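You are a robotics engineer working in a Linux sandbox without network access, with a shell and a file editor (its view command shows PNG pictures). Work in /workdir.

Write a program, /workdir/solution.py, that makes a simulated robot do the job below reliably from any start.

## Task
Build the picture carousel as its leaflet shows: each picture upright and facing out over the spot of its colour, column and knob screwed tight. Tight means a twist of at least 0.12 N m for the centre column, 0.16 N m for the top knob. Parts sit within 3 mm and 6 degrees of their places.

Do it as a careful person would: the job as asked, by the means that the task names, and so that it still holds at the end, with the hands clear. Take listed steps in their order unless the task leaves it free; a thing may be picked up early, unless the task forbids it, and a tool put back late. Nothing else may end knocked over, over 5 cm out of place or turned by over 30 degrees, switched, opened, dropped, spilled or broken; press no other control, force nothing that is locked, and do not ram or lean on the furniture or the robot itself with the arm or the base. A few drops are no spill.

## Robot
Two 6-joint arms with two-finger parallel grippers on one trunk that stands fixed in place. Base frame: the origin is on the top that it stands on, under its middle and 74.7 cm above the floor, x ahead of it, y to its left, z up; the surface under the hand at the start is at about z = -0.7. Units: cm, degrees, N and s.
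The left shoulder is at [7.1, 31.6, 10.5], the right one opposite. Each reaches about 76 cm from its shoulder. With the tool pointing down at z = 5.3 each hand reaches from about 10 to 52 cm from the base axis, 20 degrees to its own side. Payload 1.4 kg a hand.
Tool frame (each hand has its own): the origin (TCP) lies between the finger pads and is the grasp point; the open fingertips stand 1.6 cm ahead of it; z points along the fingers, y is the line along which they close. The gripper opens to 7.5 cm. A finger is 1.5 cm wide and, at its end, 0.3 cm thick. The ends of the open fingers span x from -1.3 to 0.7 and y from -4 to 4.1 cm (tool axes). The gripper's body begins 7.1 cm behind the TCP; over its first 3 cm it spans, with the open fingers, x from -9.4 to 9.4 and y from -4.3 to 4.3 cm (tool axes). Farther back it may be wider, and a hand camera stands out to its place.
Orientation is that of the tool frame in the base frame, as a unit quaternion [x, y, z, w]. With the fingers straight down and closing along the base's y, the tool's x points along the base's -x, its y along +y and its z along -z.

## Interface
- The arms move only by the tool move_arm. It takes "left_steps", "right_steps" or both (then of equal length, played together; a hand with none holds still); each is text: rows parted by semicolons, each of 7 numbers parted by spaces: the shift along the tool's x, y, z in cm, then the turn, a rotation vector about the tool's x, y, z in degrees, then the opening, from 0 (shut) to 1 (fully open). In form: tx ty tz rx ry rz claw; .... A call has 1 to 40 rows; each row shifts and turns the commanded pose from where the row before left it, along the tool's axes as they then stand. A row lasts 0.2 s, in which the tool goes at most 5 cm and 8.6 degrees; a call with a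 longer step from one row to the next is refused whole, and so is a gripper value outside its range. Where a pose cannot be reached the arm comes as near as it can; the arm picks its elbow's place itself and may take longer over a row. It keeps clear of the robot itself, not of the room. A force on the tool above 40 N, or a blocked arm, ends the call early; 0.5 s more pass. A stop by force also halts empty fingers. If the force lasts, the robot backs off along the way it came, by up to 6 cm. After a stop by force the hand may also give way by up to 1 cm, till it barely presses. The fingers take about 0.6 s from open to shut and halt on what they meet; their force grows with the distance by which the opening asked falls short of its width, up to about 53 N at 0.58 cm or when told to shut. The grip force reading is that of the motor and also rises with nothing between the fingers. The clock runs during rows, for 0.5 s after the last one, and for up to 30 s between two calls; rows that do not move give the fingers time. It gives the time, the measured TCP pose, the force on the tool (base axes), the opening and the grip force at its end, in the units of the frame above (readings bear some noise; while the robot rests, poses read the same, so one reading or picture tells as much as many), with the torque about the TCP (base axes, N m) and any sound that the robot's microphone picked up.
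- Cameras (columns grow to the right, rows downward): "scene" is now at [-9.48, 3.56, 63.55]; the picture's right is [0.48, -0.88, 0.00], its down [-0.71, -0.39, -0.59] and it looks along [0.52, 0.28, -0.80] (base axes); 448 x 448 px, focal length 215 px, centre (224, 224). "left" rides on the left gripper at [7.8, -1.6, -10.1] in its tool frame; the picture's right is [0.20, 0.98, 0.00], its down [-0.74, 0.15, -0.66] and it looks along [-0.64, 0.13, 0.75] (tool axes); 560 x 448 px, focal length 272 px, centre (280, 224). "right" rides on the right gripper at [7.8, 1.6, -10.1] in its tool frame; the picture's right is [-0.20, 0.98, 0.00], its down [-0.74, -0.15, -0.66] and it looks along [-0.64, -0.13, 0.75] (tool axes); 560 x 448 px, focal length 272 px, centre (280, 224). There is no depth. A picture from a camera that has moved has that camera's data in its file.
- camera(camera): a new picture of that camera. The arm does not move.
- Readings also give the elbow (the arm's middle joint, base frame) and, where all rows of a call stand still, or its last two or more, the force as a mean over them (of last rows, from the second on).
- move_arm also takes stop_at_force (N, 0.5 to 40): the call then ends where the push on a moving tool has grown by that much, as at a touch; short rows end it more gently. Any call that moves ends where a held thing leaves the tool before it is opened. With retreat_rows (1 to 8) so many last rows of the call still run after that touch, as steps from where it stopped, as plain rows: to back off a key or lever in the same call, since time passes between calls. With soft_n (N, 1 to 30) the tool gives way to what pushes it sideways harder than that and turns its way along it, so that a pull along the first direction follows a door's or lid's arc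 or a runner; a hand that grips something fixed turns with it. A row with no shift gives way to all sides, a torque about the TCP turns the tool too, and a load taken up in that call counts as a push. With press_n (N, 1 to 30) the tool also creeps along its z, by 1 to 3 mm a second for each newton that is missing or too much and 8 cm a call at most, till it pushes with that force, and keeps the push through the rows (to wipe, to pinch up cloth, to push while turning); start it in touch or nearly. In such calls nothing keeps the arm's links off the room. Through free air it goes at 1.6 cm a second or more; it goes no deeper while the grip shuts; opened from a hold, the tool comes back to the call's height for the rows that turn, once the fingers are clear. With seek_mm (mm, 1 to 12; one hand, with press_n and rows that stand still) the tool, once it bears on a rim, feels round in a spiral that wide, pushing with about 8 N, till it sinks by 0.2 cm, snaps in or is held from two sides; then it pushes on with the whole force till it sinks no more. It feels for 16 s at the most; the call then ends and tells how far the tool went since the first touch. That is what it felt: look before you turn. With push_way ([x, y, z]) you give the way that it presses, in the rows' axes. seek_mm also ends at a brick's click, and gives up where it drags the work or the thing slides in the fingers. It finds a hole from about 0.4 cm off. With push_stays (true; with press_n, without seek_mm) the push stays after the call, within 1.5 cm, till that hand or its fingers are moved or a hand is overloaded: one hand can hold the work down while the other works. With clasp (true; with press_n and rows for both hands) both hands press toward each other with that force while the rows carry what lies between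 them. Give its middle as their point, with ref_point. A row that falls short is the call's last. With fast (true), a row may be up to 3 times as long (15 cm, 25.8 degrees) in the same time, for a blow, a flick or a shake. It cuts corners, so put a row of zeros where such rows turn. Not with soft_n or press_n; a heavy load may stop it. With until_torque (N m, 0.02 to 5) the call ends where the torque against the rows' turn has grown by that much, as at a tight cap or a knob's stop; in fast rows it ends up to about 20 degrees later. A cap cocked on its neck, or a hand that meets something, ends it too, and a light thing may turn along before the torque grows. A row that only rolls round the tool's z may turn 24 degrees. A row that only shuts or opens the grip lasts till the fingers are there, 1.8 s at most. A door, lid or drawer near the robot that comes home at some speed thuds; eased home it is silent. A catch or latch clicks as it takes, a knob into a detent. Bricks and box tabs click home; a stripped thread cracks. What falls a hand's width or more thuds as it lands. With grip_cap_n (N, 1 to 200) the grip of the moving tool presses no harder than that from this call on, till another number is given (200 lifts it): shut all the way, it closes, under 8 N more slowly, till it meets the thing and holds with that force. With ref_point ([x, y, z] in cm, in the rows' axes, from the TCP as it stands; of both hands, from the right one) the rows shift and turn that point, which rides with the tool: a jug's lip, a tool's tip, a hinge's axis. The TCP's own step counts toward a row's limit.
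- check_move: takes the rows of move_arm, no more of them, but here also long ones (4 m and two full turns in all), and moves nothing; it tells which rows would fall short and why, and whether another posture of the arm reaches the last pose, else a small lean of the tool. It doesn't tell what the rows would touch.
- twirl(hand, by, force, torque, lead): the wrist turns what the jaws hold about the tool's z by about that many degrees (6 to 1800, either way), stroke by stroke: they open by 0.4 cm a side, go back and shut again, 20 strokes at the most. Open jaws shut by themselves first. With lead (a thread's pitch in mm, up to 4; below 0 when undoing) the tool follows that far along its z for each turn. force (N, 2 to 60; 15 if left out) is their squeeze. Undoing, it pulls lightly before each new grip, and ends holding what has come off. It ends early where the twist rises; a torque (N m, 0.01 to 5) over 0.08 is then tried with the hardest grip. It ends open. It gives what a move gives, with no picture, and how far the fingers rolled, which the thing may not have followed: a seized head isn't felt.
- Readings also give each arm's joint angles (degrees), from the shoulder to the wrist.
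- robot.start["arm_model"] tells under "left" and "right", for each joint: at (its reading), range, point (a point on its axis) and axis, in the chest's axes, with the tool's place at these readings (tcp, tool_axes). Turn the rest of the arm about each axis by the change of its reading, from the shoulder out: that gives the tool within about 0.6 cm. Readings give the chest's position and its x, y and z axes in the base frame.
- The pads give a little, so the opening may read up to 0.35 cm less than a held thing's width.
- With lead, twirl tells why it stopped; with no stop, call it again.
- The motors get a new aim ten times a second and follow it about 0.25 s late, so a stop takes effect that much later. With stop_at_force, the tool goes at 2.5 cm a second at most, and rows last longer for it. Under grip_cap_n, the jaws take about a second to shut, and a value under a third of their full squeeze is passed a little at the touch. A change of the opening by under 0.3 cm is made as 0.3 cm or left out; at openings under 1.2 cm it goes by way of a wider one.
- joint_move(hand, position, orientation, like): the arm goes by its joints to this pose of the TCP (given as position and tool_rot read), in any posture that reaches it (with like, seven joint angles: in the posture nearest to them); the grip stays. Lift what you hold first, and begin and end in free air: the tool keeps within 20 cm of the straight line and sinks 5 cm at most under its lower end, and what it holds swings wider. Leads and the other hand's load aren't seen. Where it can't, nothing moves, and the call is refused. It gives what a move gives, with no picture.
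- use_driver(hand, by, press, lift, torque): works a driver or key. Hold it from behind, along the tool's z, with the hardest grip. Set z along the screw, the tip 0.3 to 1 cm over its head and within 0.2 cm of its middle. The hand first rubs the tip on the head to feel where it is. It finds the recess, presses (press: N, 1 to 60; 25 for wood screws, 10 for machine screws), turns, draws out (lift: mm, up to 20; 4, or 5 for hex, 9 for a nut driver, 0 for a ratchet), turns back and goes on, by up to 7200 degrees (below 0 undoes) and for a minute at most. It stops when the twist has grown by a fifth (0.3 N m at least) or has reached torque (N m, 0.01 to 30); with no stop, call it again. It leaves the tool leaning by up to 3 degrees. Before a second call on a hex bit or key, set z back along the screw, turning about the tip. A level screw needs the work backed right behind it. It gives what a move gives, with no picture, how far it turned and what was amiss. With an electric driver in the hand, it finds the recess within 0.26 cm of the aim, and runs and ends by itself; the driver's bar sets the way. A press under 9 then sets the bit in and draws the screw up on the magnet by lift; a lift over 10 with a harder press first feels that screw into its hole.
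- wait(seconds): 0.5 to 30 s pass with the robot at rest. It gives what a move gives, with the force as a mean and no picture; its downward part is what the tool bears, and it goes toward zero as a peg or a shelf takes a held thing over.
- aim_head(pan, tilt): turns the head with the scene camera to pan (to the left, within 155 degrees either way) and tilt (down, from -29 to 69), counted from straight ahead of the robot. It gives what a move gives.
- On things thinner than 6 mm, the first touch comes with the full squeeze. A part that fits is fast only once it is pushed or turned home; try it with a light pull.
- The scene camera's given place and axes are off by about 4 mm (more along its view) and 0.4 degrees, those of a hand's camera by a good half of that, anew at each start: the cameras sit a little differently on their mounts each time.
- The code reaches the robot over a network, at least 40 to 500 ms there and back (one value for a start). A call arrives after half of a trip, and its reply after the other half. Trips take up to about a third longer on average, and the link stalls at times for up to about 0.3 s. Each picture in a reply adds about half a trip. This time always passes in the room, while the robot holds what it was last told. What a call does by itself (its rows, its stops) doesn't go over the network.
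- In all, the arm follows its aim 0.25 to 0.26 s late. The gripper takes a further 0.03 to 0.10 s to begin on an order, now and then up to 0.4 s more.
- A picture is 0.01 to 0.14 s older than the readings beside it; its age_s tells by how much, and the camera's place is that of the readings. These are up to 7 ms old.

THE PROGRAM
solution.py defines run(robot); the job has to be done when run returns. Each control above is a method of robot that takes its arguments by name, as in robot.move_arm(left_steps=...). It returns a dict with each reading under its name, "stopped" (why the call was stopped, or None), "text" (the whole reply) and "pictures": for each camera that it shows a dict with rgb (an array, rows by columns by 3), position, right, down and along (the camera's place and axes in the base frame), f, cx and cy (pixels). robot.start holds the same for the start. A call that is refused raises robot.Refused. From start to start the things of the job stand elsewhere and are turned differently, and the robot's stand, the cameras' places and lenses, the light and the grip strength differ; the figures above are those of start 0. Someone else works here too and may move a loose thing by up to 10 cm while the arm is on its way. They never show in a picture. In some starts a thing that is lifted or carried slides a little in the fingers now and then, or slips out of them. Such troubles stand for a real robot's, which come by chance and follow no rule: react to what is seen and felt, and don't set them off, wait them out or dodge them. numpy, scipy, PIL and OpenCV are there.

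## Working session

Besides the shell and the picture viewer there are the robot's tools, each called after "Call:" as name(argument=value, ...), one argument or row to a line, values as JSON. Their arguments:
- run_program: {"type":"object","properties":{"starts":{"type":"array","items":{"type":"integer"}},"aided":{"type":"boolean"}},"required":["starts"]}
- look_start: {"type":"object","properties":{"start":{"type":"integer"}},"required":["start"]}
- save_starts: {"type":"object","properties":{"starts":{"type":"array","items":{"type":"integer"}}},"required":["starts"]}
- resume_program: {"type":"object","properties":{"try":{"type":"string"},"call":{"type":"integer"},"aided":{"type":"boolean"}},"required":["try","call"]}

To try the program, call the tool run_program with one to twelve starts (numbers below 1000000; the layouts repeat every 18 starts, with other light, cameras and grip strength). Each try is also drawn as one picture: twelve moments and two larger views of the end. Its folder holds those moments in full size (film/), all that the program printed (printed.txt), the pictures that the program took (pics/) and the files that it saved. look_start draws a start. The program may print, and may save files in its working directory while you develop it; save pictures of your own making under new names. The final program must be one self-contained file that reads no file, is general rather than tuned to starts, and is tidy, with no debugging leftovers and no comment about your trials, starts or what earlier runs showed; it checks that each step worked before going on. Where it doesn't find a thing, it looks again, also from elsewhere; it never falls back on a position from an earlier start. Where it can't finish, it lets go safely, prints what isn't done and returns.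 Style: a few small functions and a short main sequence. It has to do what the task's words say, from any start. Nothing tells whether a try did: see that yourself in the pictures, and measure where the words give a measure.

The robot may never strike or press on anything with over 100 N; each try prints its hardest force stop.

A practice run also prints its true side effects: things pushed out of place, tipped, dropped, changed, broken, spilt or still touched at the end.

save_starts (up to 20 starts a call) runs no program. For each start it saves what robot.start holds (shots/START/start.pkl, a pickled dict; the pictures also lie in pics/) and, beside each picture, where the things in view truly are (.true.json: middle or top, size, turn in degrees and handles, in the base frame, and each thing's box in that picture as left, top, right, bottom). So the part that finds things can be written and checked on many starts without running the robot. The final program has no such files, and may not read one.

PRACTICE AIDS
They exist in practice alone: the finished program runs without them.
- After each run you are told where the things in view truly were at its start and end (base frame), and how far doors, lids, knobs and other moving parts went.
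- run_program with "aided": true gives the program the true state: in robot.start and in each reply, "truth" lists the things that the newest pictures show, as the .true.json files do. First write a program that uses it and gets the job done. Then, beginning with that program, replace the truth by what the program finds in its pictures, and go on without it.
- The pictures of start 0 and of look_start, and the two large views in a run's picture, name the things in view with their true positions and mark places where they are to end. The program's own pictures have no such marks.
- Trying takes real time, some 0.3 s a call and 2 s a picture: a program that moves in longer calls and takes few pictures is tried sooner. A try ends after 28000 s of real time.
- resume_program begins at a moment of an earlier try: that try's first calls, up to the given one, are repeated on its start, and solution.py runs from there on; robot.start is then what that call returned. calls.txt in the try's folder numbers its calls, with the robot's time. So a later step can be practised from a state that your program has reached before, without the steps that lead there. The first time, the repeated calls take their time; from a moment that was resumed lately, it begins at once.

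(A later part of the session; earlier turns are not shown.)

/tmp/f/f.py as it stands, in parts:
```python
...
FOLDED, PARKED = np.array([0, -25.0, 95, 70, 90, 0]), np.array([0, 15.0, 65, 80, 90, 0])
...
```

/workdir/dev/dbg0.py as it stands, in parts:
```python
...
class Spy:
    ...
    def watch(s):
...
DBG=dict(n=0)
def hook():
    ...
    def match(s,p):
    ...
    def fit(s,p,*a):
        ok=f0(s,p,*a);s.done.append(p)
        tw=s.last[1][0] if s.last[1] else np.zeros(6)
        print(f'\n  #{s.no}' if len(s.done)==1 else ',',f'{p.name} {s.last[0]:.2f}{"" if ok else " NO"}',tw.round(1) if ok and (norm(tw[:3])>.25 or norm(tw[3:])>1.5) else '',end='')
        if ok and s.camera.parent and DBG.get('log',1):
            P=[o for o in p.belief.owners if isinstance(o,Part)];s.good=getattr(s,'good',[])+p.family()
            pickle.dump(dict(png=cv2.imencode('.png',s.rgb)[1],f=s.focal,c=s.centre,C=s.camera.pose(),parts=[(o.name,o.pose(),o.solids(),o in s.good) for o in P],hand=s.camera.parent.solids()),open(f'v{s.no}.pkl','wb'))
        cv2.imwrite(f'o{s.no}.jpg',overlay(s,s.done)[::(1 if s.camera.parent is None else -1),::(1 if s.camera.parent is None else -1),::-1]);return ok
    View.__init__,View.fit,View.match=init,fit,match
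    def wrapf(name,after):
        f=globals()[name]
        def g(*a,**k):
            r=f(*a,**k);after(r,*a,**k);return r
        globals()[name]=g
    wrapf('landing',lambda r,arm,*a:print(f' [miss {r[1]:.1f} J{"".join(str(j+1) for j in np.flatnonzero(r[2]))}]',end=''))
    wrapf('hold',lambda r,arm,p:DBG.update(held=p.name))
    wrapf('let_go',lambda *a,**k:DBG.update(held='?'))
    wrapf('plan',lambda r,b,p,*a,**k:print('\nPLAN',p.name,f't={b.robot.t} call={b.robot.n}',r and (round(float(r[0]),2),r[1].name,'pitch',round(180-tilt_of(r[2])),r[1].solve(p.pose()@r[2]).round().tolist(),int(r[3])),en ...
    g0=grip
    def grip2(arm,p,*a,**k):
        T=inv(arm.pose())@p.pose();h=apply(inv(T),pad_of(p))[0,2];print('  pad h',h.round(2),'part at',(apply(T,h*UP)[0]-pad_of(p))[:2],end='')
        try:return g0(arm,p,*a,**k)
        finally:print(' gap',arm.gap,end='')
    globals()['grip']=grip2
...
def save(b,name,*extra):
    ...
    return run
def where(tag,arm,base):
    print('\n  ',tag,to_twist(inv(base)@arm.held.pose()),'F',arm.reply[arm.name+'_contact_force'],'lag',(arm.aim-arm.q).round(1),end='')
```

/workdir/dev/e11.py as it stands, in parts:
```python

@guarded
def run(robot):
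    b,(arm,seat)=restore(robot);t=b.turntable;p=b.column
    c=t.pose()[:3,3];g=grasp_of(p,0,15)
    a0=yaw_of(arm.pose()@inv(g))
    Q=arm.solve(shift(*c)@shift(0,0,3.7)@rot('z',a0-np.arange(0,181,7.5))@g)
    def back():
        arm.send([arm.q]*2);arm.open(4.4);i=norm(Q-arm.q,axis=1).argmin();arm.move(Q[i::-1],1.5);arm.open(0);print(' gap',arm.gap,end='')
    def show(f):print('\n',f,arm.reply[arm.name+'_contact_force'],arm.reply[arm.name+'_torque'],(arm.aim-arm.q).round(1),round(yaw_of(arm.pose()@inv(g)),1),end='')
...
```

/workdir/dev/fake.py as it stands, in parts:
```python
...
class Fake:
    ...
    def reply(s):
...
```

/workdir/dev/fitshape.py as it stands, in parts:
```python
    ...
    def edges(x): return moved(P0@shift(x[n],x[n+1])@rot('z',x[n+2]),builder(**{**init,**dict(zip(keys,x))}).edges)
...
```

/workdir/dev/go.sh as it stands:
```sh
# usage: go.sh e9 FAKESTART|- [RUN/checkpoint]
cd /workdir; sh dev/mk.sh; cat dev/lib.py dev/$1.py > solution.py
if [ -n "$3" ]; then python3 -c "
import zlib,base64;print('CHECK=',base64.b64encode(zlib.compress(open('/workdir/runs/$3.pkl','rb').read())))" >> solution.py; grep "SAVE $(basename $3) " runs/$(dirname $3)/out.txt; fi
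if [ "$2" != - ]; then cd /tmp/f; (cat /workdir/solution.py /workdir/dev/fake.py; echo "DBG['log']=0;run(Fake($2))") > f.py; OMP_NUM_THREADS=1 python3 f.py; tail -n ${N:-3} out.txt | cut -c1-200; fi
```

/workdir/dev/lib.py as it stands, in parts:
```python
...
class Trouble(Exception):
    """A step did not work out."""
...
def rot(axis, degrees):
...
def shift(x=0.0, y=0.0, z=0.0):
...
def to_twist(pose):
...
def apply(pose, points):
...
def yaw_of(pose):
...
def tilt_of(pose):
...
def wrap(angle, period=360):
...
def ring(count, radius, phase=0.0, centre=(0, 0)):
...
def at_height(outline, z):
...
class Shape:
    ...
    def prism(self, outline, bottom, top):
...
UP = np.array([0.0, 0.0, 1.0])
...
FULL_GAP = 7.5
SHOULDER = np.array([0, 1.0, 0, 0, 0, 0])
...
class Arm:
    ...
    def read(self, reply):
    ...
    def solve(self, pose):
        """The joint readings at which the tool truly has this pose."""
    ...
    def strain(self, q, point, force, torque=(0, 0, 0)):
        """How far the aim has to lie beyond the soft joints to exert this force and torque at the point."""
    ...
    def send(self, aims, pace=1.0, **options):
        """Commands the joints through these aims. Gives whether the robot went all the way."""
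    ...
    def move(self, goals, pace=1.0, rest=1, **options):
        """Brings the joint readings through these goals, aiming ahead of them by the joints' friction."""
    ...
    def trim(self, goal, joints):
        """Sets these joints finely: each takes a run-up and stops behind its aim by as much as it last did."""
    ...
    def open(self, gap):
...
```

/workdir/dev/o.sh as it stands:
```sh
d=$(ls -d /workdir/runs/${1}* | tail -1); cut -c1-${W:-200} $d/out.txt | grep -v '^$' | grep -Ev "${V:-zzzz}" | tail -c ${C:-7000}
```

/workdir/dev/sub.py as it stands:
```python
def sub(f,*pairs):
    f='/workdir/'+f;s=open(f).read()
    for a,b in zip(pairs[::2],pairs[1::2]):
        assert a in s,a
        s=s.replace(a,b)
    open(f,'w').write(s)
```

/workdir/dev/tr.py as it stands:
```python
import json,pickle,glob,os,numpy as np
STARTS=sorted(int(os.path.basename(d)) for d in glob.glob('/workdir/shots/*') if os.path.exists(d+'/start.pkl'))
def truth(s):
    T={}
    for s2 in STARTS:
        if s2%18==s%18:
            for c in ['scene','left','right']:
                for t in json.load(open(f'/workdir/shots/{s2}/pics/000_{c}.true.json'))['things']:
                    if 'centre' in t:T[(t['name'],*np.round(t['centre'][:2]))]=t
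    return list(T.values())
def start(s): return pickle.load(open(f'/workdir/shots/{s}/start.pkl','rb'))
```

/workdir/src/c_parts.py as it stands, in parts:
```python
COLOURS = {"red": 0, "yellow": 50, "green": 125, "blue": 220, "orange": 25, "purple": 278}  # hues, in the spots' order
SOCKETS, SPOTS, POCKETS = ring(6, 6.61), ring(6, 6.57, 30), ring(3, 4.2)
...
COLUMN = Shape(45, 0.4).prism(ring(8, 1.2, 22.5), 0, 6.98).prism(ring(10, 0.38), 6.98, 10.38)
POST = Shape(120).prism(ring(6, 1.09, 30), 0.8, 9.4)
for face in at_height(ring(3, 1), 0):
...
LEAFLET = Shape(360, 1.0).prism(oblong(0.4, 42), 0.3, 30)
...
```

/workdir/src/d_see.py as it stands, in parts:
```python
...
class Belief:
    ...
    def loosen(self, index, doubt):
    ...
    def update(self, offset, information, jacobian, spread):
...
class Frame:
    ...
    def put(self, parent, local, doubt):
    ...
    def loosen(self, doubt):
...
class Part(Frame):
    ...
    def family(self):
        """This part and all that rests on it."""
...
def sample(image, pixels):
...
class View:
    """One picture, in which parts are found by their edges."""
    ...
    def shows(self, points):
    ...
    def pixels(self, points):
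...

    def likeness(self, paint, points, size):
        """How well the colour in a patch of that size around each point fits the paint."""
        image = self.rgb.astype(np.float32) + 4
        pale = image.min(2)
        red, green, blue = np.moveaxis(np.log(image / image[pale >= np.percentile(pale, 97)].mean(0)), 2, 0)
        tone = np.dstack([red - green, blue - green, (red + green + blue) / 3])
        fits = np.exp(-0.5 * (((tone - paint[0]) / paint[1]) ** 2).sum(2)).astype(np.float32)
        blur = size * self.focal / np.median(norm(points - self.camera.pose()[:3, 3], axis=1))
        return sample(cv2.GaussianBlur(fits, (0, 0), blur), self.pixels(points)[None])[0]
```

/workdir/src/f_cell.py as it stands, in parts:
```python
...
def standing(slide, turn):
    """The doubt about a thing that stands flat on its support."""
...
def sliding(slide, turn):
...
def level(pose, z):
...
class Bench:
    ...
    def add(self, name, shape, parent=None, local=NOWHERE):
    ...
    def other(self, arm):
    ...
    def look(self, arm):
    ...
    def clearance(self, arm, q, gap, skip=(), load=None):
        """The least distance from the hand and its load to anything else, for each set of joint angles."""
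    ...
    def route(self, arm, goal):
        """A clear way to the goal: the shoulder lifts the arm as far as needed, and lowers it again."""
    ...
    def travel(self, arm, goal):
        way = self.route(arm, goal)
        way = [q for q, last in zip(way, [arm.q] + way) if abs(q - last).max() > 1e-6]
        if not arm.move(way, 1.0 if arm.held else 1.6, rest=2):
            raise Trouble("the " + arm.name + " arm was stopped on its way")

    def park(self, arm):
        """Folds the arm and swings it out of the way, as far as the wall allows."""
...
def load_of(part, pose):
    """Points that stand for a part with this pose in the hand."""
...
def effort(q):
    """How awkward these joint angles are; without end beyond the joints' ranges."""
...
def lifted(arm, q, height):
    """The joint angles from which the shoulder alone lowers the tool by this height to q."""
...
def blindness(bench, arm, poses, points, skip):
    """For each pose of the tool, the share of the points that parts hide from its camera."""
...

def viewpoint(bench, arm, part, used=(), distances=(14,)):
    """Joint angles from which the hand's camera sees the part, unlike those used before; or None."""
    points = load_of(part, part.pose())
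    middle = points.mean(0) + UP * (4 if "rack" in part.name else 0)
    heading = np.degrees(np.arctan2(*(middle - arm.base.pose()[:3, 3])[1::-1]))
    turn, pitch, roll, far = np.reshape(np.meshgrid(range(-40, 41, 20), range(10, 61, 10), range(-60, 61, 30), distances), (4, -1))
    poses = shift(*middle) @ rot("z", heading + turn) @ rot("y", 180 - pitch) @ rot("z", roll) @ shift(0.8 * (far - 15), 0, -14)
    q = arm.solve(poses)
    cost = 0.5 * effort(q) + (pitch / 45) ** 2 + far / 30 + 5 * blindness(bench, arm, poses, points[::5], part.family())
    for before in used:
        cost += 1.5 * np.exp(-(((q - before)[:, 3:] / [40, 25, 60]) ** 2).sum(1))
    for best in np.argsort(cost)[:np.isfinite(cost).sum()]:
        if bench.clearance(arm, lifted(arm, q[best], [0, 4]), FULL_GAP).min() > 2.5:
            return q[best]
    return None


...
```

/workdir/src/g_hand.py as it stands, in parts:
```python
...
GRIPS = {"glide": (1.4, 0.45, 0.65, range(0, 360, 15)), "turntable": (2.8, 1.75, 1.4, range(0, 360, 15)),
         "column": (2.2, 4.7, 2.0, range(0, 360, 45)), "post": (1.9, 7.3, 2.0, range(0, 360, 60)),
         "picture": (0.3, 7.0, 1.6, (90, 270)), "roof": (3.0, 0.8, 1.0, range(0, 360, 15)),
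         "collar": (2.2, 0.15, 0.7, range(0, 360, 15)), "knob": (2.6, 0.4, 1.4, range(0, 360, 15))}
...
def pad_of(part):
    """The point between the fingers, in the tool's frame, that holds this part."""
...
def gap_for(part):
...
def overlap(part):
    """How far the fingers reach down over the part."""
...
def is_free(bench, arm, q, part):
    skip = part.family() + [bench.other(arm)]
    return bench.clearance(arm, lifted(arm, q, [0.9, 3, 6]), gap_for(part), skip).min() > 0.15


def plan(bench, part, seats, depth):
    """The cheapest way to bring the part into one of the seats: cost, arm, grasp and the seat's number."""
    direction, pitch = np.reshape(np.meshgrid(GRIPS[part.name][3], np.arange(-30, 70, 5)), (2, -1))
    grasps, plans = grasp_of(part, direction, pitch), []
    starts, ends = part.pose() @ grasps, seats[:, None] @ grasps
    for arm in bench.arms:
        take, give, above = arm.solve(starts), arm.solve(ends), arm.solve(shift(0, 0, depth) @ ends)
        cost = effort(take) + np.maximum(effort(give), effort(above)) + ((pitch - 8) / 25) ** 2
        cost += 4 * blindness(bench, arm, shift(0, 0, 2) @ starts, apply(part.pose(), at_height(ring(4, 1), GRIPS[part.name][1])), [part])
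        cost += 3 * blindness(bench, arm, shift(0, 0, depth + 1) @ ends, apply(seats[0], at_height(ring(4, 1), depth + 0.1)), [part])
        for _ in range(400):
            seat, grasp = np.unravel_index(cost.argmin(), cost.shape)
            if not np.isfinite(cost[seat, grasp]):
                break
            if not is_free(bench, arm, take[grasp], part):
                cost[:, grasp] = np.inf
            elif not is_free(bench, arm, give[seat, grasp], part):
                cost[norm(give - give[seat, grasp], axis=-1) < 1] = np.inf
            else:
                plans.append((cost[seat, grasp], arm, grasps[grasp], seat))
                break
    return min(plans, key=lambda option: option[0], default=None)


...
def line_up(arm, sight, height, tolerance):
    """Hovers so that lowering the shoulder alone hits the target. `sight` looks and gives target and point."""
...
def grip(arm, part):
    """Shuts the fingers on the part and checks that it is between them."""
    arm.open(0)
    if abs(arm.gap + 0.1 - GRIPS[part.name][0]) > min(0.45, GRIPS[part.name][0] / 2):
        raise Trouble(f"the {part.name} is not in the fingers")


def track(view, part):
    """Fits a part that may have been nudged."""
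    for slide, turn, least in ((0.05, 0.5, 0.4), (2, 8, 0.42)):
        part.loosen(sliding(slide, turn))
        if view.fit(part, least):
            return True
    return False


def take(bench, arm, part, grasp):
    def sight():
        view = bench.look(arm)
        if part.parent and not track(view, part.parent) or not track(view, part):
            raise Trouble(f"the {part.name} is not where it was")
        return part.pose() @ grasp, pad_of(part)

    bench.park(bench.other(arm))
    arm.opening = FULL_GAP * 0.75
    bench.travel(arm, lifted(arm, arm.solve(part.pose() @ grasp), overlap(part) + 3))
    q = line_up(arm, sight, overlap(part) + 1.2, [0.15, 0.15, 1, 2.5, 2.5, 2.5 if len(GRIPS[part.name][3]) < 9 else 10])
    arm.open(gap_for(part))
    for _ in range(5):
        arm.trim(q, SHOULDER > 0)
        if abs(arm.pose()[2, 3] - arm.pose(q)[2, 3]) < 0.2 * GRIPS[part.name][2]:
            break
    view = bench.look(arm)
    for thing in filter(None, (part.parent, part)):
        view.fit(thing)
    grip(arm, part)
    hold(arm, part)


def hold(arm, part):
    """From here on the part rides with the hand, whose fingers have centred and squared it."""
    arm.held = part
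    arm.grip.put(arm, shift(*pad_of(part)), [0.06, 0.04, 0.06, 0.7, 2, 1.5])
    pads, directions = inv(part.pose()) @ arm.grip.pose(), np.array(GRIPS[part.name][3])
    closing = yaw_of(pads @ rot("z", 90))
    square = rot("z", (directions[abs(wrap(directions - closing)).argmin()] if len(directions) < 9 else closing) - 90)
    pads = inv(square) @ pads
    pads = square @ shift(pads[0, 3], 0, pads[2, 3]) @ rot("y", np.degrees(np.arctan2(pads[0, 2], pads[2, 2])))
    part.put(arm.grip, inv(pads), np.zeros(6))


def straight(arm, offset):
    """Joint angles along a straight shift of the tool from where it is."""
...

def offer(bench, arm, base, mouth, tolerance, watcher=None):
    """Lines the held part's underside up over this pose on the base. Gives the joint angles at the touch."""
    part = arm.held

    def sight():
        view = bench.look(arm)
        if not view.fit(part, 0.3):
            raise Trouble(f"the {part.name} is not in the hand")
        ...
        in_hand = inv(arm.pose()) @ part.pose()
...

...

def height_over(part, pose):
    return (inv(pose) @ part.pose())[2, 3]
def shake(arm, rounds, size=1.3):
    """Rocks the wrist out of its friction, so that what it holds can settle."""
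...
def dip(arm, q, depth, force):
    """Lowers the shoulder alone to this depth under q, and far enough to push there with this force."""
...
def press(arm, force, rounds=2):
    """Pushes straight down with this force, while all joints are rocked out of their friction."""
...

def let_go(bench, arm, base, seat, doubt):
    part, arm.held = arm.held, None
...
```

Call:
resume_program(
  try="022_start10",
  call=224,
  aided=true,
)

```text
start 10: the program ran to its end; ended at 561 s after 44 calls; force stops 0; side effects: pc column is still touched; picture: runs/023_start10/film.png
truly, at the start (base frame, cm): carousel foot middle [19.8, -3.1, 0.8], turned -66.0 degrees; nylon glide middle [45.4, -14.7, 0.3], turned 86.0 degrees; nylon glide middle [45.1, -18.3, 0.3], turned 86.0 degrees; nylon glide middle [44.9, -21.9, 0.3], turned 86.0 degrees; turntable middle [29.0, 19.2, 1.6], turned 13.0 degrees; grooved post middle [44.7, 22.1, 5.1], turned -60.0 degrees; grooved post middle [44.6, 17.3, 5.1], turned -60.0 degrees; grooved post middle [44.6, 12.5, 5.1], turned -60.0 degrees; grooved post middle [49.5, 22.0, 5.1], turned -60.0 degrees; grooved post middle [49.4, 17.2, 5.1], turned -60.0 degrees; grooved post middle [49.4, 12.4, 5.1], turned -60.0 degrees; small red picture middle [31.2, -27.0, 4.0], turned -90.0 degrees; small yellow picture middle [25.1, -18.2, 4.0], turned -90.0 degrees; small green picture middle [37.5, -18.3, 4.0], turned -90.0 degrees; small blue picture middle [25.0, -27.0, 4.0], turned -90.0 degrees; small orange picture middle [37.4, -27.1, 4.0], turned -90.0 degrees
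truly, at the end (base frame, cm): turntable middle [19.8, -3.0, 3.9], turned 29.0 degrees; small red picture middle [31.2, -27.0, 4.0], turned -90.0 degrees; small yellow picture middle [25.1, -18.2, 4.0], turned -90.0 degrees; small green picture middle [37.5, -18.3, 4.0], turned -90.0 degrees; small blue picture middle [25.0, -27.0, 4.0], turned -90.0 degrees; small orange picture middle [37.4, -27.1, 4.0], turned -90.0 degrees; small purple picture middle [31.3, -18.2, 4.0], turned -90.0 degrees; carousel roof middle [31.8, 40.7, 0.2], turned 107.0 degrees; centre column middle [19.8, -3.0, 10.4], turned -60.0 degrees; top knob middle [44.3, -30.0, 0.7], turned -94.0 degrees; fittings tray middle [44.8, -22.5, -0.1], turned -94.0 degrees; red wedge middle [29.6, -39.1, 0.8], turned 0.0 degrees; red wedge middle [40.6, -39.2, 0.8], turned 0.0 degrees; carousel leaflet middle [63.8, -2.9, 12.6], turned -90.0 degrees
```

```bash
cd /workdir; V=MOVED W=100 sh dev/o.sh
```

```text
  #0 turntable 0.61 [ -0.1  -0.3   0.    0.1   0.3 -24.3]
   TRUE turntable [19.7, -3.1, 4.0] -172.0 3 [1.2, 6.8] est [19.64 -3.4   4.52] -112.2 0.1
  #1 turntable 0.83 
   TRUE turntable [19.8, -3.1, 3.9] 7.0 1 [1.4, 6.4] est [19.68 -3.36  4.52] -113.2 0.1
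   TRUE column [19.7, -3.2, 10.5] -63.0 1 [5.3, 15.7] est [19.41 -3.5  10.69] -152.5 1.0 gap 2.11
SAVE down call 236 t 494.6
 2 [1.0, -2.5, 3.5] [-0.06, 0.03, 0.12] [-0.5 -1.   1.8 -0.7 -1.2 -1.7] 27.0
   TRUE turntable [19.8, -3.1, 3.9] -83.0 0 [1.6, 6.2] est [19.68 -3.36  4.52] -113.2 0.1
   TRUE column [19.8, -3.2, 10.4] -153.0 0 [5.2, 15.6] est [19.93 -3.53 10.75] -61.5 0.8 gap 2.11   
 10 [0.9, -1.6, 11.6] [-0.32, -0.03, 0.19] [-0.3  1.2  2.9  0.3 -1.  -2.1] 27.7
   TRUE turntable [19.8, -3.1, 3.9] -167.0 0 [1.6, 6.2] est [19.68 -3.36  4.52] -113.2 0.1
   TRUE column [19.8, -3.2, 10.4] 118.0 0 [5.2, 15.6] est [19.86 -3.31 10.64] -60.9 0.9 gap 2.11   M
 18 [0.4, -0.7, 16.4] [-0.4, -0.03, 0.21] [-0.2  3.3  4.1  1.7 -1.  -2.2] 27.9
   TRUE turntable [19.8, -3.1, 3.9] 112.0 0 [1.6, 6.1] est [19.68 -3.36  4.52] -113.2 0.1
   TRUE column [19.8, -3.1, 10.4] 29.0 0 [5.2, 15.6] est [19.93 -3.3  10.59] -60.6 0.9 gap 2.11   MO
 26 [0.7, -1.5, 23.7] [-0.28, -0.01, 0.37] [-0.2  5.3  5.2  3.  -1.1 -2.9] 28.6
   TRUE turntable [19.8, -3.1, 3.9] 30.0 0 [1.6, 6.1] est [19.68 -3.36  4.52] -113.2 0.1
   TRUE column [19.8, -3.1, 10.4] -60.0 0 [5.2, 15.6] est [19.93 -3.14 10.4 ] -59.9 1.1 gap 2.11
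```

```bash
cd /workdir; grep -E '^ [0-9]+ \[' runs/023_start10/out.txt | cut -c1-90
```

```text
 2 [2.9, -3.7, 4.9] [0.13, 0.09, 0.11] [ 0.3 -0.7  1.5 -1.2 -1.  -1.7] 87.3   MOVED turnta
 2 [1.8, -2.6, 4.1] [-0.01, -0.01, 0.09] [-0.  -1.1  2.1 -1.3 -1.4 -1.7] 56.9   MOVED turn
 2 [1.0, -2.5, 3.5] [-0.06, 0.03, 0.12] [-0.5 -1.   1.8 -0.7 -1.2 -1.7] 27.0
 10 [1.0, -2.4, 10.2] [-0.24, -0.04, 0.17] [ 0.3  0.9  3.1 -0.9 -0.8 -2.1] 87.7   MOVED tu
 10 [1.9, -1.7, 9.7] [-0.13, 0.1, 0.18] [ 0.1  1.4  2.6  0.1 -1.  -2. ] 57.3   MOVED turnt
 10 [0.9, -1.6, 11.6] [-0.32, -0.03, 0.19] [-0.3  1.2  2.9  0.3 -1.  -2.1] 27.7
 18 [1.5, -1.6, 17.2] [-0.1, -0.03, 0.24] [ 0.3  3.4  3.8  0.2 -1.1 -2.5] 88.0   MOVED tur
 18 [1.5, -2.0, 18.0] [-0.24, 0.11, 0.26] [ 0.   3.3  4.   1.2 -1.3 -2.5] 57.8   MOVED tur
 18 [0.4, -0.7, 16.4] [-0.4, -0.03, 0.21] [-0.2  3.3  4.1  1.7 -1.  -2.2] 27.9
 26 [1.7, -0.3, 24.9] [-0.17, -0.05, 0.35] [ 0.5  5.2  5.1  0.6 -1.2 -2.8] 88.6   MOVED tu
 26 [1.1, -1.5, 23.8] [-0.35, 0.09, 0.31] [ 0.3  5.2  5.3  2.1 -1.5 -2.9] 58.5   MOVED tur
 26 [0.7, -1.5, 23.7] [-0.28, -0.01, 0.37] [-0.2  5.3  5.2  3.  -1.1 -2.9] 28.6
```

```bash
cd /workdir/dev && python3 - <<'E'
from sub import sub
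sub('src/d_see.py','''    def likeness(self''','''    def hue(self, points):
        """The hue at those of the points that are in view; not a number if none is."""
        points = points[self.shows(points)]
        if not len(points):
            return np.nan
        red, green, blue = np.median(sample(self.rgb, self.pixels(points)[None])[0], 0)
        return np.degrees(np.arctan2(np.sqrt(3) * (green - blue), 2 * red - green - blue))

    def likeness(self''')
sub('src/f_cell.py','''def viewpoint(bench, arm, part, used=(), distances=(14,)):
    """Joint angles from which the hand's camera sees the part, unlike those used before; or None."""
    points = load_of(part, part.pose())
    middle = points.mean(0) + UP * (4 if "rack" in part.name else 0)
''','''def viewpoint(bench, arm, part, used=(), distances=(14,)):
    """Joint angles from which the hand's camera sees the part, unlike those used before; or None."""
    points = np.concatenate([load_of(member, member.pose()) for member in part.family()])
    middle = (points.min(0) + points.max(0)) / 2
''','points[::5], part.family()','points[::len(points) // 10 + 1], part.family()')
s=open('/workdir/src/g_hand.py').read()
s=s[:s.index('def track(')]+'''def track(view, part):
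    """Fits a part where it should be; if it fits clearly better nearby, it has been pushed or has slid there."""
    if part.parent and not isinstance(part.parent, Part):
        frame, calm, upset, margin = part.parent, [0.02, 0, 0.02, 0.1, 0.3, 0.1], [0.3, 0, 0.5, 0.5, 6, 1], 0.05
    else:
        frame, calm, upset, margin = part, sliding(0.05, 1.5), sliding(0.6 if part.parent else 1.5, 8), 0.12
    frame.loosen(calm)
    share, covariance = view.match(part)[0], part.belief.covariance.copy()
    if share < 0.75:
        frame.loosen(upset)
        if view.match(part)[0] < max(share + margin, 0.42):
            part.belief.covariance = covariance
    return view.fit(part, 0.33)


def reach(bench, arm, part, grasp):
    """Brings the fingers round the part, steering by the hand's camera, and shuts them."""
    def sight():
        view = bench.look(arm)
        if part.parent and not track(view, part.parent) or not track(view, part):
            raise Trouble(f"the {part.name} is not where it was")
        return part.pose() @ grasp, pad_of(part)

    bench.park(bench.other(arm))
    arm.opening = FULL_GAP * 0.75
    bench.travel(arm, lifted(arm, arm.solve(part.pose() @ grasp), overlap(part) + 3))
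    q = line_up(arm, sight, overlap(part) + 1.2, [0.15, 0.15, 1, 2.5, 2.5, 2.5 if len(GRIPS[part.name][3]) < 9 else 10])
    arm.open(gap_for(part))
    for _ in range(5):
        arm.trim(q, SHOULDER > 0)
        if abs(arm.pose()[2, 3] - arm.pose(q)[2, 3]) < 0.2 * GRIPS[part.name][2]:
            break
    view = bench.look(arm)
    for thing in filter(None, (part.parent, part)):
        view.fit(thing)
    grip(arm, part)


'''+s[s.index('def hold('):s.index('def offer(')]+'''def watch(bench, arm, base, watcher):
    """Measures the held part and the base, with the other hand's camera too if that is the watcher."""
    part, found = arm.held, set()
    for view in map(bench.look, filter(None, (arm, watcher))):
        found |= {thing for thing in (base, part) if track(view, thing)}
    for thing in {part, base} - found:
        raise Trouble(f"the {thing.name} is not where it should be")


def offer(bench, arm, base, mouth, tolerance, watcher):
    """Lines the held part's underside up over this pose on the base. Gives the joint angles at the touch."""
    def sight():
        watch(bench, arm, base, watcher)
        in_hand = inv(arm.pose()) @ arm.held.pose()
        return base.pose() @ mouth @ inv(in_hand), in_hand[:3, 3]

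    return line_up(arm, sight, 1.0, tolerance)


'''+s[s.index('def height_over('):s.index('def let_go(')]+'''def let_go(arm, part):
    arm.held = None
    arm.send([arm.q] * 2)
    arm.open(gap_for(part))
    way = straight(arm, (overlap(part) + 0.5) * UP)
    arm.move(way + [lifted(arm, way[-1], 2)], 0.4)
'''
open('/workdir/src/g_hand.py','w').write(s)
sub('src/g_hand.py','"picture": (0.3, 7.0, 1.6,','"picture": (0.3, 6.4, 2.2,',
'lifted(arm, q, [0.9, 3, 6])','lifted(arm, q, [0.9 * (GRIPS[part.name][1] < 2), 3, 6])',
'arm.solve(shift(0, 0, depth) @ ends)','arm.solve(shift(0, 0, max(depth, min(overlap(part), 3))) @ ends)',
'''        cost += 3 * blindness(bench, arm, shift(0, 0, depth + 1) @ ends, apply(seats[0], at_height(ring(4, 1), depth + 0.1)), [part])
''','''        for row, seat in zip(cost, shift(0, 0, depth + 0.1) @ seats):
            row += 3 * blindness(bench, arm, shift(0, 0, 1) @ seat @ grasps, apply(seat, at_height(ring(4, 1), 0)), [part])
''','min(0.45, GRIPS[part.name][0] / 2)','0.45')
sub('src/c_parts.py','prism(ring(6, 1.09, 30), 0.8, 9.4)','prism(ring(6, 1.09, 30), 0.8, 9.4).prism(ring(10, 0.2), 9.4, 10.2)')
open('/workdir/src/h_job.py','w').write('''

# ---------------------------------------------------------------- joining parts

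# For each part: how deep it goes into its seat, how exactly it has to be turned, and the push that seats it.
FITS = {"glide": (0.4, 20, 0), "turntable": (0.65, 20, 6), "column": (0.4, 20, 4), "post": (0.8, 2, 8),
        "picture": (8.6, 2, 3), "roof": (3.5, 2, 8), "collar": (1.7, 20, 0), "knob": (0.3, 20, 4)}
ANY_TURN = rot("z", np.arange(0, 360, 15))


def fetch(bench, part, base, seats):
    """Takes the part and carries it over the handiest of the seats. Gives the arm and that seat."""
    depth = FITS[part.name][0]
    choice = plan(bench, part, base.pose() @ seats, depth)
    if not choice:
        raise Trouble(f"the {part.name} is out of reach")
    _, arm, grasp, number = choice
    reach(bench, arm, part, grasp)
    hold(arm, part)
    arm.move(straight(arm, 2 * UP), 0.4)
    track(bench.look(arm), part)
    mouth = base.pose() @ shift(0, 0, depth) @ seats[number]
    bench.travel(arm, lifted(arm, arm.solve(mouth @ inv(part.pose()) @ arm.pose()), 3))
    return arm, seats[number]


def call_watcher(bench, arm, base):
    """Brings the other hand's camera to where it sees the base from the side, if it gets there."""
    watcher = bench.other(arm)
    q = viewpoint(bench, watcher, base, distances=(20, 28, 36))
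    if q is None:
        return None
    watcher.opening = FULL_GAP
    bench.travel(watcher, q)
    return watcher


def set_in(bench, arm, base, seat, watcher=None):
    """Feels the held part into the mouth of its seat, trying again all round if it lands on the rim, and pushes it home."""
    part = arm.held
    depth, turn, push = FITS[part.name]
    for nudge in [(0, 0), (0, 0), *ring(5, 0.15)]:
        q = offer(bench, arm, base, shift(*nudge, depth) @ seat, [0.12, 0.12, 1, 2, 2, turn], watcher)
        dip(arm, q, min(depth, 1.2), 1.5)
        shake(arm, 2)
        watch(bench, arm, base, watcher)
        if height_over(part, base.pose() @ seat) < depth - min(depth, 1.2) / 2:
            break
        arm.move([lifted(arm, arm.q, 1.5)], 0.3)
    else:
        raise Trouble(f"the {part.name} does not go in")
    if depth > 1:
        arm.move(straight(arm, (base.pose() @ seat - part.pose())[:3, 3]), 0.2)
    if push:
        press(arm, push)


def mount(bench, part, base, seats, watched=False):
    arm, seat = fetch(bench, part, base, seats)
    set_in(bench, arm, base, seat, call_watcher(bench, arm, base) if watched else None)
    part.put(base, seat, [0.05, 0.05, 0.2, 1.5, 1.5, 2])
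    let_go(arm, part)
    view = bench.look(arm)
    track(view, base)
    view.fit(part)


def arc(bench, arm, pose):
    """Joint angles that turn the held part clockwise at this pose, in steps of 7.5 degrees as far as the arm can.

    Gives the whole arc and its rest from here on.
    """
    grasp = inv(arm.held.pose()) @ arm.pose()
    q = arm.solve(pose @ rot("z", np.arange(180, -181, -7.5)) @ grasp)
    free = np.isfinite(effort(q)) & (bench.clearance(arm, q - SHOULDER, gap_for(arm.held)) > 0.1)
    first, last = 24 - np.argmin([*free[23::-1], False]), 24 + np.argmin([*free[25:], False])
    return q[first + (last - first) % 6:last + 1], q[24:last + 1]


def stroke(arm, way, force):
    """Turns the held part along the way with a growing push. Gives the twist against the turn at its end."""
    centre, forces = arm.held.pose()[:3, 3], np.interp(np.arange(len(way)) - len(way), [-9, -5], [3, force])
    arm.move([q + arm.strain(q, centre, -push * UP) for q, push in zip(way, forces)], rest=5)
    return arm.reply[arm.name + "_torque"][2]


def screw(bench, part, start, home, tight):
    """Screws the part onto its stud. The push on it brakes the turntable, which slips before the thread can strip."""
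    table = bench.turntable
    arm, seat = fetch(bench, part, table, shift(0, 0, start) @ ANY_TURN)
    set_in(bench, arm, table, seat, call_watcher(bench, arm, table))
    bench.park(bench.other(arm))
    whole, rest = arc(bench, arm, table.pose() @ shift(0, 0, home - start) @ seat)
    stroke(arm, rest, 3)
    twists, force = [], 140 * tight + 5
    while len(twists) < 3 or twists[-1] - np.median(twists[:4]) < 1.5 * tight:
        if len(twists) * len(whole) * 7.5 > 3600:
            raise Trouble(f"the {part.name} does not get tight")
        arm.send([arm.q] * 2)
        arm.open(gap_for(part) + 0.4)
        arm.move(whole[::-1], 1.5)
        grip(arm, part)
        twists.append(stroke(arm, whole, force))
        force = min(force + 3 * (twists[-1] - np.median(twists[:4]) > 0.08), 34)
    arm.send([arm.q] * 2)
    table.loosen(sliding(0.1, 18))
    track(bench.look(arm), table)
    part.put(table, shift(0, 0, home) @ rot("z", yaw_of(inv(table.pose()) @ part.pose())), standing(0.02, 2))
    let_go(arm, part)


def turn_table(bench, degrees):
    """Turns the turntable by its column."""
    column, table, count = bench.column, bench.turntable, int(abs(degrees) / 100) + 1
    for _ in range(count):
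        turns = rot("z", np.linspace(0, degrees / count, 15))
        _, arm, grasp, _ = plan(bench, column, column.pose() @ turns[-1:], 0)
        reach(bench, arm, column, grasp)
        arm.move([q + arm.strain(q, column.pose()[:3, 3], -3 * UP) for q in arm.solve(column.pose() @ turns @ grasp)])
        table.local = table.local @ turns[-1]
        table.loosen(sliding(0.1, 4))
        let_go(arm, column)
        track(bench.look(arm), table)


def inspect(bench, part):
    """Yields close views of the part, each from somewhere else."""
    for arm in sorted(bench.arms, key=lambda arm: norm((part.pose() - arm.base.pose())[:2, 3])):
        used = []
        bench.park(bench.other(arm))
        while len(used) < 3 and (q := viewpoint(bench, arm, part, used, (14, 22))) is not None:
            used.append(q)
            arm.opening = FULL_GAP
            bench.travel(arm, q)
            yield bench.look(arm)


def tell_colours(bench, part, patches):
    """For each colour, the number of the patch on the part that has it."""
    hues = np.full(len(patches), np.nan)
    for view in inspect(bench, part):
        if track(view, part):
            hues = np.where(np.isnan(hues), [view.hue(apply(part.pose(), patch)) for patch in patches], hues)
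            misfit = np.nan_to_num(wrap(np.subtract.outer(list(COLOURS.values()), hues))) ** 2
            rows, numbers = linear_sum_assignment(misfit)
            if not np.isnan(hues).any() and misfit[rows, numbers].max() < 50 ** 2:
                return dict(zip(COLOURS, numbers))
    raise Trouble(f"the colours on the {part.name} cannot be told")


# ---------------------------------------------------------------- the leaflet's steps

def fit_glides(bench):
    for glide, pocket in zip(bench.glides, POCKETS):
        mount(bench, glide, bench.foot, shift(*pocket, 1.6) @ ANY_TURN)


def fit_turntable(bench):
    mount(bench, bench.turntable, bench.foot, shift(0, 0, 2.3) @ ANY_TURN, watched=True)
    bench.turntable.put(None, level(bench.turntable.pose(), 2.3), standing(0.1, 1))
    bench.foot.put(bench.turntable, shift(0, 0, -2.3), standing(0.03, 0))


def fit_column(bench):
    screw(bench, bench.column, 4.1, 3.5, 0.12)


def fit_posts(bench):
    def distance(pose):
        return norm((pose - bench.arms[0].base.pose())[:2, 3])

    sockets = [rot("z", 60 * k) @ shift(SOCKETS[0, 0], 0, 0.95) for k in range(6)]
    sockets.sort(key=lambda socket: -distance(bench.turntable.pose() @ socket))
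    for post, socket in zip(sorted(bench.posts, key=lambda post: distance(post.pose())), sockets):
        mount(bench, post, bench.turntable, socket @ rot("z", np.arange(0, 360, 120)))


def fit_pictures(bench):
    table, border = bench.turntable, np.array([(x, -0.15, 8.35) for x in np.linspace(-2.4, 2.4, 9)])
    spots = tell_colours(bench, table, [at_height(ring(5, 0.2, 0, spot), 1.75) for spot in SPOTS])
    pictures = tell_colours(bench, bench.picture_rack, [apply(picture.local, border) for picture in bench.pictures])
    for colour in COLOURS:
        picture = bench.pictures[pictures[colour]]
        seat = rot("z", 120 + 60 * spots[colour]) @ shift(0, -5.72, 1.75)
        costs = {turn: choice[0] + 0.8 * (turn != 0) + abs(turn) / 400 for turn in range(-160, 181, 20)
                 if (choice := plan_turned(bench, picture, seat, turn))}
        turn = min(costs, key=costs.get, default=0)
        if turn:
            turn_table(bench, turn)
        mount(bench, picture, table, seat[None])


def plan_turned(bench, picture, seat, turn):
    table, pose = bench.turntable, bench.turntable.local
    table.local = pose @ rot("z", turn)
    choice = plan(bench, picture, table.pose() @ seat[None], FITS["picture"][0])
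    table.local = pose
    return choice


def fit_roof(bench):
    mount(bench, bench.roof, bench.turntable, shift(0, 0, 10.45) @ rot("z", np.arange(0, 360, 60)), watched=True)


def fit_collar(bench):
    mount(bench, bench.collar, bench.turntable, shift(0, 0, 12.25) @ ANY_TURN)


def fit_knob(bench):
    screw(bench, bench.knob, 13.6, 13.15, 0.16)
''')
sub('dev/dbg0.py',"    g0=grip\n","""    o0=offer
    def offer2(b,arm,base,mouth,*a):
        DBG.update(b=b,base=base,mouth=mouth);q=o0(b,arm,base,mouth,*a);where('hover',arm);return q
    globals()['offer']=offer2
    for n in ('dip','shake','press'):wrapf(n,lambda r,arm,*a,n=n:where(n,arm))
    wrapf('watch',lambda r,b,arm,base,w:rel(b,arm.held,base))
    wrapf('mount',lambda r,b,p,base,*a,**k:(rel(b,p,base),save(b,f'c{b.robot.n}')))
    wrapf('screw',lambda r,b,p,*a,**k:(rel(b,p,b.turntable),save(b,f'c{b.robot.n}')))
    wrapf('stroke',lambda r,arm,way,f:print(f' s{len(way)}/{f:.0f}/{arm.reply[arm.name+"_contact_force"][2]:.0f}:{r}',end=''))
    wrapf('tell_colours',lambda r,*a:print('\\ncolours',[int(x) for x in r.values()],end=''))
    wrapf('turn_table',lambda r,b,d:print('\\nTURNED',d,end=''))
    h0=View.hue
    View.hue=lambda s,p:(h:=h0(s,p),print(f' h{h:.0f}',end=''))[0]
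    g0=grip
""","wrapf('plan',lambda r,b,p,*a,**k:print('\\nPLAN',p.name,f't={b.robot.t} call={b.robot.n}',r and (round(float(r[0]),2),r[1].name,'pitch',round(180-tilt_of(r[2])),r[1].solve(p.pose()@r[2]).round().tolist(),int(r[3])),end=''))",
"""r0=reach
    def reach2(b,arm,p,g):
        print('\\nTAKE',p.name,f't={b.robot.t} call={b.robot.n}',arm.name,'pitch',round(180-tilt_of(g)),arm.solve(p.pose()@g).round().astype(int).tolist(),end='');r0(b,arm,p,g)
    globals()['reach']=reach2""",
"""def where(tag,arm,base):
    print('\\n  ',tag,to_twist(inv(base)@arm.held.pose()),'F',arm.reply[arm.name+'_contact_force'],'lag',(arm.aim-arm.q).round(1),end='')""",
"""def fm(v,d=2):return '('+' '.join(f'{x:.{d}f}'.replace('0.','.') if abs(x)<1 else f'{x:.{d}f}' for x in v)+')'
def where(tag,arm):
    t=to_twist(inv(DBG['base'].pose()@DBG['mouth'])@arm.held.pose())
    print('\\n  ' if tag in('hover','press') else '',tag,fm(t[:3]),fm(t[3:],0),'F',round(arm.reply[arm.name+'_contact_force'][2]),end='')
def truth_of(b,p):
    h=dict(post=10.4,foot=3,turntable=4.5).get(p.name,p.shape.edges[:,0,2].max());c=apply(p.pose(),UP*h/2)[0]
    T=[t for t in b.robot.truth if p.name in t['name'] and 'centre' in t and ('rack' in p.name)==('rack' in t['name'])]
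    return c,min(T,key=lambda t:norm(np.array(t['centre'])-c),default=None)
def rel(b,p,base):
    (c,t),(c0,t0)=truth_of(b,p),truth_of(b,base)
    t0=DBG[base]=t0 or DBG.get(base)
    if t and t0 and norm(t['centre']-c)<3:print(' ERR',fm(c-c0-t['centre']+t0['centre']),'z',round(t['centre'][2]-t['size'][2]/2-t0['centre'][2]+t0['size'][2]/2,2),'tilt',t['tilt'],t0['tilt'],end='')""",
"tw.round(1) if ok","fm(tw,1) if ok","f' [miss {r[1]:.1f} J{\"\".join(str(j+1) for j in np.flatnonzero(r[2]))}]'","f' m{r[1]:.1f}'",
"(apply(T,h*UP)[0]-pad_of(p))[:2]","fm((apply(T,h*UP)[0]-pad_of(p))[:2])")
open('/workdir/dev/e12.py','w').write('''
@guarded
def run(robot):
    b,_=restore(robot);b.leaflet=b.add('leaflet',LEAFLET,None,shift(54.3,-3)@rot('y',29));bench=b
    bench.turntable.put(None, level(bench.turntable.pose(), 2.3), standing(0.1, 1))
    bench.foot.put(bench.turntable, shift(0, 0, -2.3), standing(0.03, 0))
    for f in (fit_column,fit_posts,fit_pictures,fit_roof,fit_collar,fit_knob):f(b)
''')
open('/workdir/dev/fake.py','a').write('''STIFFNESS*=1000
def stroke(arm,way,f):
    arm.move(way);DBG['k']=DBG.get('k',0)+1;print(' s',len(way),end='');return .5*(DBG['k']%6==0)
def height_over(*a):return 0
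def tell_colours(b,p,x):next(inspect(b,p));return dict(zip(COLOURS,range(6) if p is b.turntable else [2,1,5,0,4,3]))
_rs=restore
def restore(r):
    b,e=_rs(r)
    for a in b.arms:a.lag*=0
    return b,e
''')
E
time N=1 sh go.sh e12 10 020_start10/tt2; grep -E 'TAKE|TURN|Trouble|Error|File| s ' /tmp/f/out.txt | cut -c1-150
```

```text
SAVE tt2 call 151 t 280.9

TAKE column t=0 call=151 left pitch 15 [3, 48, 51, 69, 85, -17]
   press (-.06 .00 -.43) (-0 1 0) F -1 s 14 s14/3/-1:0.0  pad h 5.77 part at (-.01 -.00) gap 0.0 s 25 s25/22/-1:0.0  pad h 5.77 part at (-.01 -.00) ga
TAKE post t=127.20000000000105 call=206 left pitch 15 [10, 25, 81, 62, 85, -17]
TAKE post t=155.19999999999987 call=228 left pitch 15 [17, 28, 77, 63, 86, -10]
TAKE post t=181.99999999999875 call=250 left pitch 15 [23, 32, 71, 65, 88, -4]
TAKE post t=209.1999999999976 call=272 left pitch 10 [10, 44, 51, 78, 86, -17]
TAKE post t=236.59999999999644 call=294 left pitch 15 [15, 40, 58, 70, 86, -12]
TAKE post t=264.39999999999526 call=316 left pitch 15 [21, 45, 49, 74, 87, -7]
TAKE picture t=302.69999999999357 call=343 right pitch 15 [7, -2, 116, 69, 104, 100]
TAKE column t=335.5999999999921 call=366 right pitch 5 [59, 9, 95, 72, 92, 45]
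TAKE column t=353.0999999999914 call=379 right pitch 5 [60, 10, 94, 71, 90, 22]
TURNED 140
TAKE picture t=370.59999999999064 call=392 right pitch 15 [30, -12, 125, 60, 76, -57]
TAKE column t=400.0999999999894 call=415 right pitch 5 [65, 9, 95, 72, 85, -43]
TURNED -60
TAKE picture t=417.59999999998865 call=428 right pitch 15 [19, 13, 99, 63, 75, -68]
TAKE column t=447.2999999999874 call=451 right pitch 10 [63, 6, 99, 67, 83, -30]
TURNED -60
TAKE picture t=464.59999999998666 call=464 right pitch 15 [7, -17, 129, 67, 75, -80]
TAKE column t=495.29999999998535 call=487 right pitch 10 [62, 6, 99, 65, 85, -16]
TURNED -60
TAKE picture t=512.3999999999847 call=500 right pitch 15 [4, 10, 103, 66, 75, -83]
TAKE picture t=543.09999999999 call=523 left pitch 30 [58, 50, 45, 61, 74, -26]
TAKE roof t=580.0999999999966 call=547 left pitch 15 [-22, 5, 125, 39, 88, -2]
  File "/tmp/f/f.py", line 1099, in mount
  File "/tmp/f/f.py", line 1073, in call_watcher
  File "/tmp/f/f.py", line 734, in travel
  File "/tmp/f/f.py", line 731, in route
    raise Trouble("there is no clear way for the " + arm.name + " arm")
Trouble: there is no clear way for the right arm
real	0m26.771s
user	0m26.391s
sys	0m0.446s
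```

```bash
cd /tmp/f && python3 - <<'E'
s=open('f.py').read()
s=s.replace('''        raise Trouble("there is no clear way for the "''','''        print('\\nDBG',arm.q,goal,self.other(arm).q,self.clearance(arm,np.array([arm.q,goal,FOLDED]),7.5),self.clearance(arm,np.linspace(arm.q,goal,20),7.5),self.clearance(arm,np.array([np.r_[a,FOLDED[1:]] for a in range(-120,120,20)]),7.5))
        raise Trouble("there is no clear way for the "''')
exec(s)
E
grep DBG out.txt
```

```text
DBG [-125.   15.   65.   80.   90.   -0.] [ 75.69 -45.69 128.89  67.07  95.16  43.94] [65.09 11.08 72.24 79.4  86.7  -8.58] [20.03  2.61 11.92] [20.03 20.47 20.82 19.87 18.63 17.52 16.65 16.12 16.01 16.35 14.03 11.09  8.66  7.16  4.06  1.82 -0.7  -2.23 -0.24  2.61] [ 7.52  8.09 10.06 12.86 15.82 15.9  11.92  4.89 -3.95 -4.47 -3.66  3.7 ]
```

```bash
cd /workdir/dev && python3 - <<'E'
from sub import sub
sub('src/f_cell.py','''        raise Trouble("there is no clear way for the " + arm.name + " arm")
''','''        return None
''','''        way = self.route(arm, goal)
''','''        way = self.route(arm, goal)
        if not way:
            raise Trouble(f"there is no clear way for the {arm.name} arm")
''','FULL_GAP).min() > 2.5:','FULL_GAP).min() > 2.5 and bench.route(arm, q[best]):','"the " + arm.name + " arm was stopped on its way"','f"the {arm.name} arm was stopped on its way"')
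sub('src/h_job.py','''    q = viewpoint(bench, watcher, base, distances=(20, 28, 36))
    if q is None:
        return None
    watcher.opening = FULL_GAP
''','''    watcher.opening = FULL_GAP
    q = viewpoint(bench, watcher, base, distances=(20, 28, 36))
    if q is None:
        return None
''','''        used = []
        bench.park(bench.other(arm))''','''        used, arm.opening = [], FULL_GAP
        bench.park(bench.other(arm))''','''            arm.opening = FULL_GAP
            bench.travel''','''            bench.travel''')
E
time N=1 sh go.sh e12 10 020_start10/tt2; grep -E 'TAKE|TURN|Trouble|Error|File| s ' /tmp/f/out.txt | cut -c1-150 | tail -5
```

```text
SAVE tt2 call 151 t 280.9
SAVE c651 call 651 t 747.9000000000264
TAKE picture t=543.09999999999 call=523 left pitch 30 [58, 50, 45, 61, 74, -26]
TAKE roof t=580.0999999999966 call=547 left pitch 15 [-22, 5, 125, 39, 88, -2]
TAKE collar t=614.7000000000027 call=574 right pitch 10 [6, 29, 93, 49, 89, -2]
TAKE knob t=644.4000000000077 call=597 right pitch 15 [0, 23, 101, 42, 91, 6]
   press (.06 -.00 -.31) (-0 1 -0) F 0 s 11 s11/3/0:0.0  pad h 1.18 part at (-.00 -.00) gap 0.0 s 19 s19/27/0:0.0  pad h 1.18 part at (-.00 -.00) gap 
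real	0m36.137s
user	0m35.435s
sys	0m0.596s
```

Call:
resume_program(
  try="020_start10",
  call=151,
  aided=true,
)

```text
start 10: the program ran to its end; ended at 584 s after 105 calls; force stops 0; side effects: pc post is still touched; picture: runs/024_start10/film.png
truly, at the start (base frame, cm): carousel foot middle [19.8, -3.1, 0.8], turned -66.0 degrees; nylon glide middle [45.4, -14.7, 0.3], turned 86.0 degrees; nylon glide middle [45.1, -18.3, 0.3], turned 86.0 degrees; nylon glide middle [44.9, -21.9, 0.3], turned 86.0 degrees; turntable middle [29.0, 19.2, 1.6], turned 13.0 degrees; grooved post middle [44.7, 22.1, 5.1], turned -60.0 degrees; grooved post middle [44.6, 17.3, 5.1], turned -60.0 degrees; grooved post middle [44.6, 12.5, 5.1], turned -60.0 degrees; grooved post middle [49.5, 22.0, 5.1], turned -60.0 degrees; grooved post middle [49.4, 17.2, 5.1], turned -60.0 degrees; grooved post middle [49.4, 12.4, 5.1], turned -60.0 degrees; small red picture middle [31.2, -27.0, 4.0], turned -90.0 degrees; small yellow picture middle [25.1, -18.2, 4.0], turned -90.0 degrees; small green picture middle [37.5, -18.3, 4.0], turned -90.0 degrees; small blue picture middle [25.0, -27.0, 4.0], turned -90.0 degrees; small orange picture middle [37.4, -27.1, 4.0], turned -90.0 degrees
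truly, at the end (base frame, cm): carousel foot middle [19.8, -3.1, 0.8], turned -66.0 degrees; turntable middle [20.4, -4.6, 4.3], turned 17.0 degrees; grooved post middle [24.1, -7.7, 11.4], turned -165.0 degrees; grooved post middle [44.6, 17.3, 5.1], turned -60.0 degrees; grooved post middle [44.6, 12.5, 5.1], turned -60.0 degrees; small red picture middle [31.2, -27.0, 4.0], turned -90.0 degrees; small yellow picture middle [25.1, -18.2, 4.0], turned -90.0 degrees; small green picture middle [37.5, -18.3, 4.0], turned -90.0 degrees; small blue picture middle [25.0, -27.0, 4.0], turned -90.0 degrees; small orange picture middle [37.4, -27.1, 4.0], turned -90.0 degrees; small purple picture middle [31.3, -18.2, 4.0], turned -90.0 degrees; carousel roof middle [31.8, 40.7, 0.2], turned 107.0 degrees; brass collar middle [44.6, -25.7, 0.2], turned 86.0 degrees; centre column middle [20.9, -5.6, 10.8], turned -71.0 degrees; top knob middle [44.3, -30.0, 0.7], turned -94.0 degrees; fittings tray middle [44.8, -22.5, -0.1], turned -94.0 degrees
```

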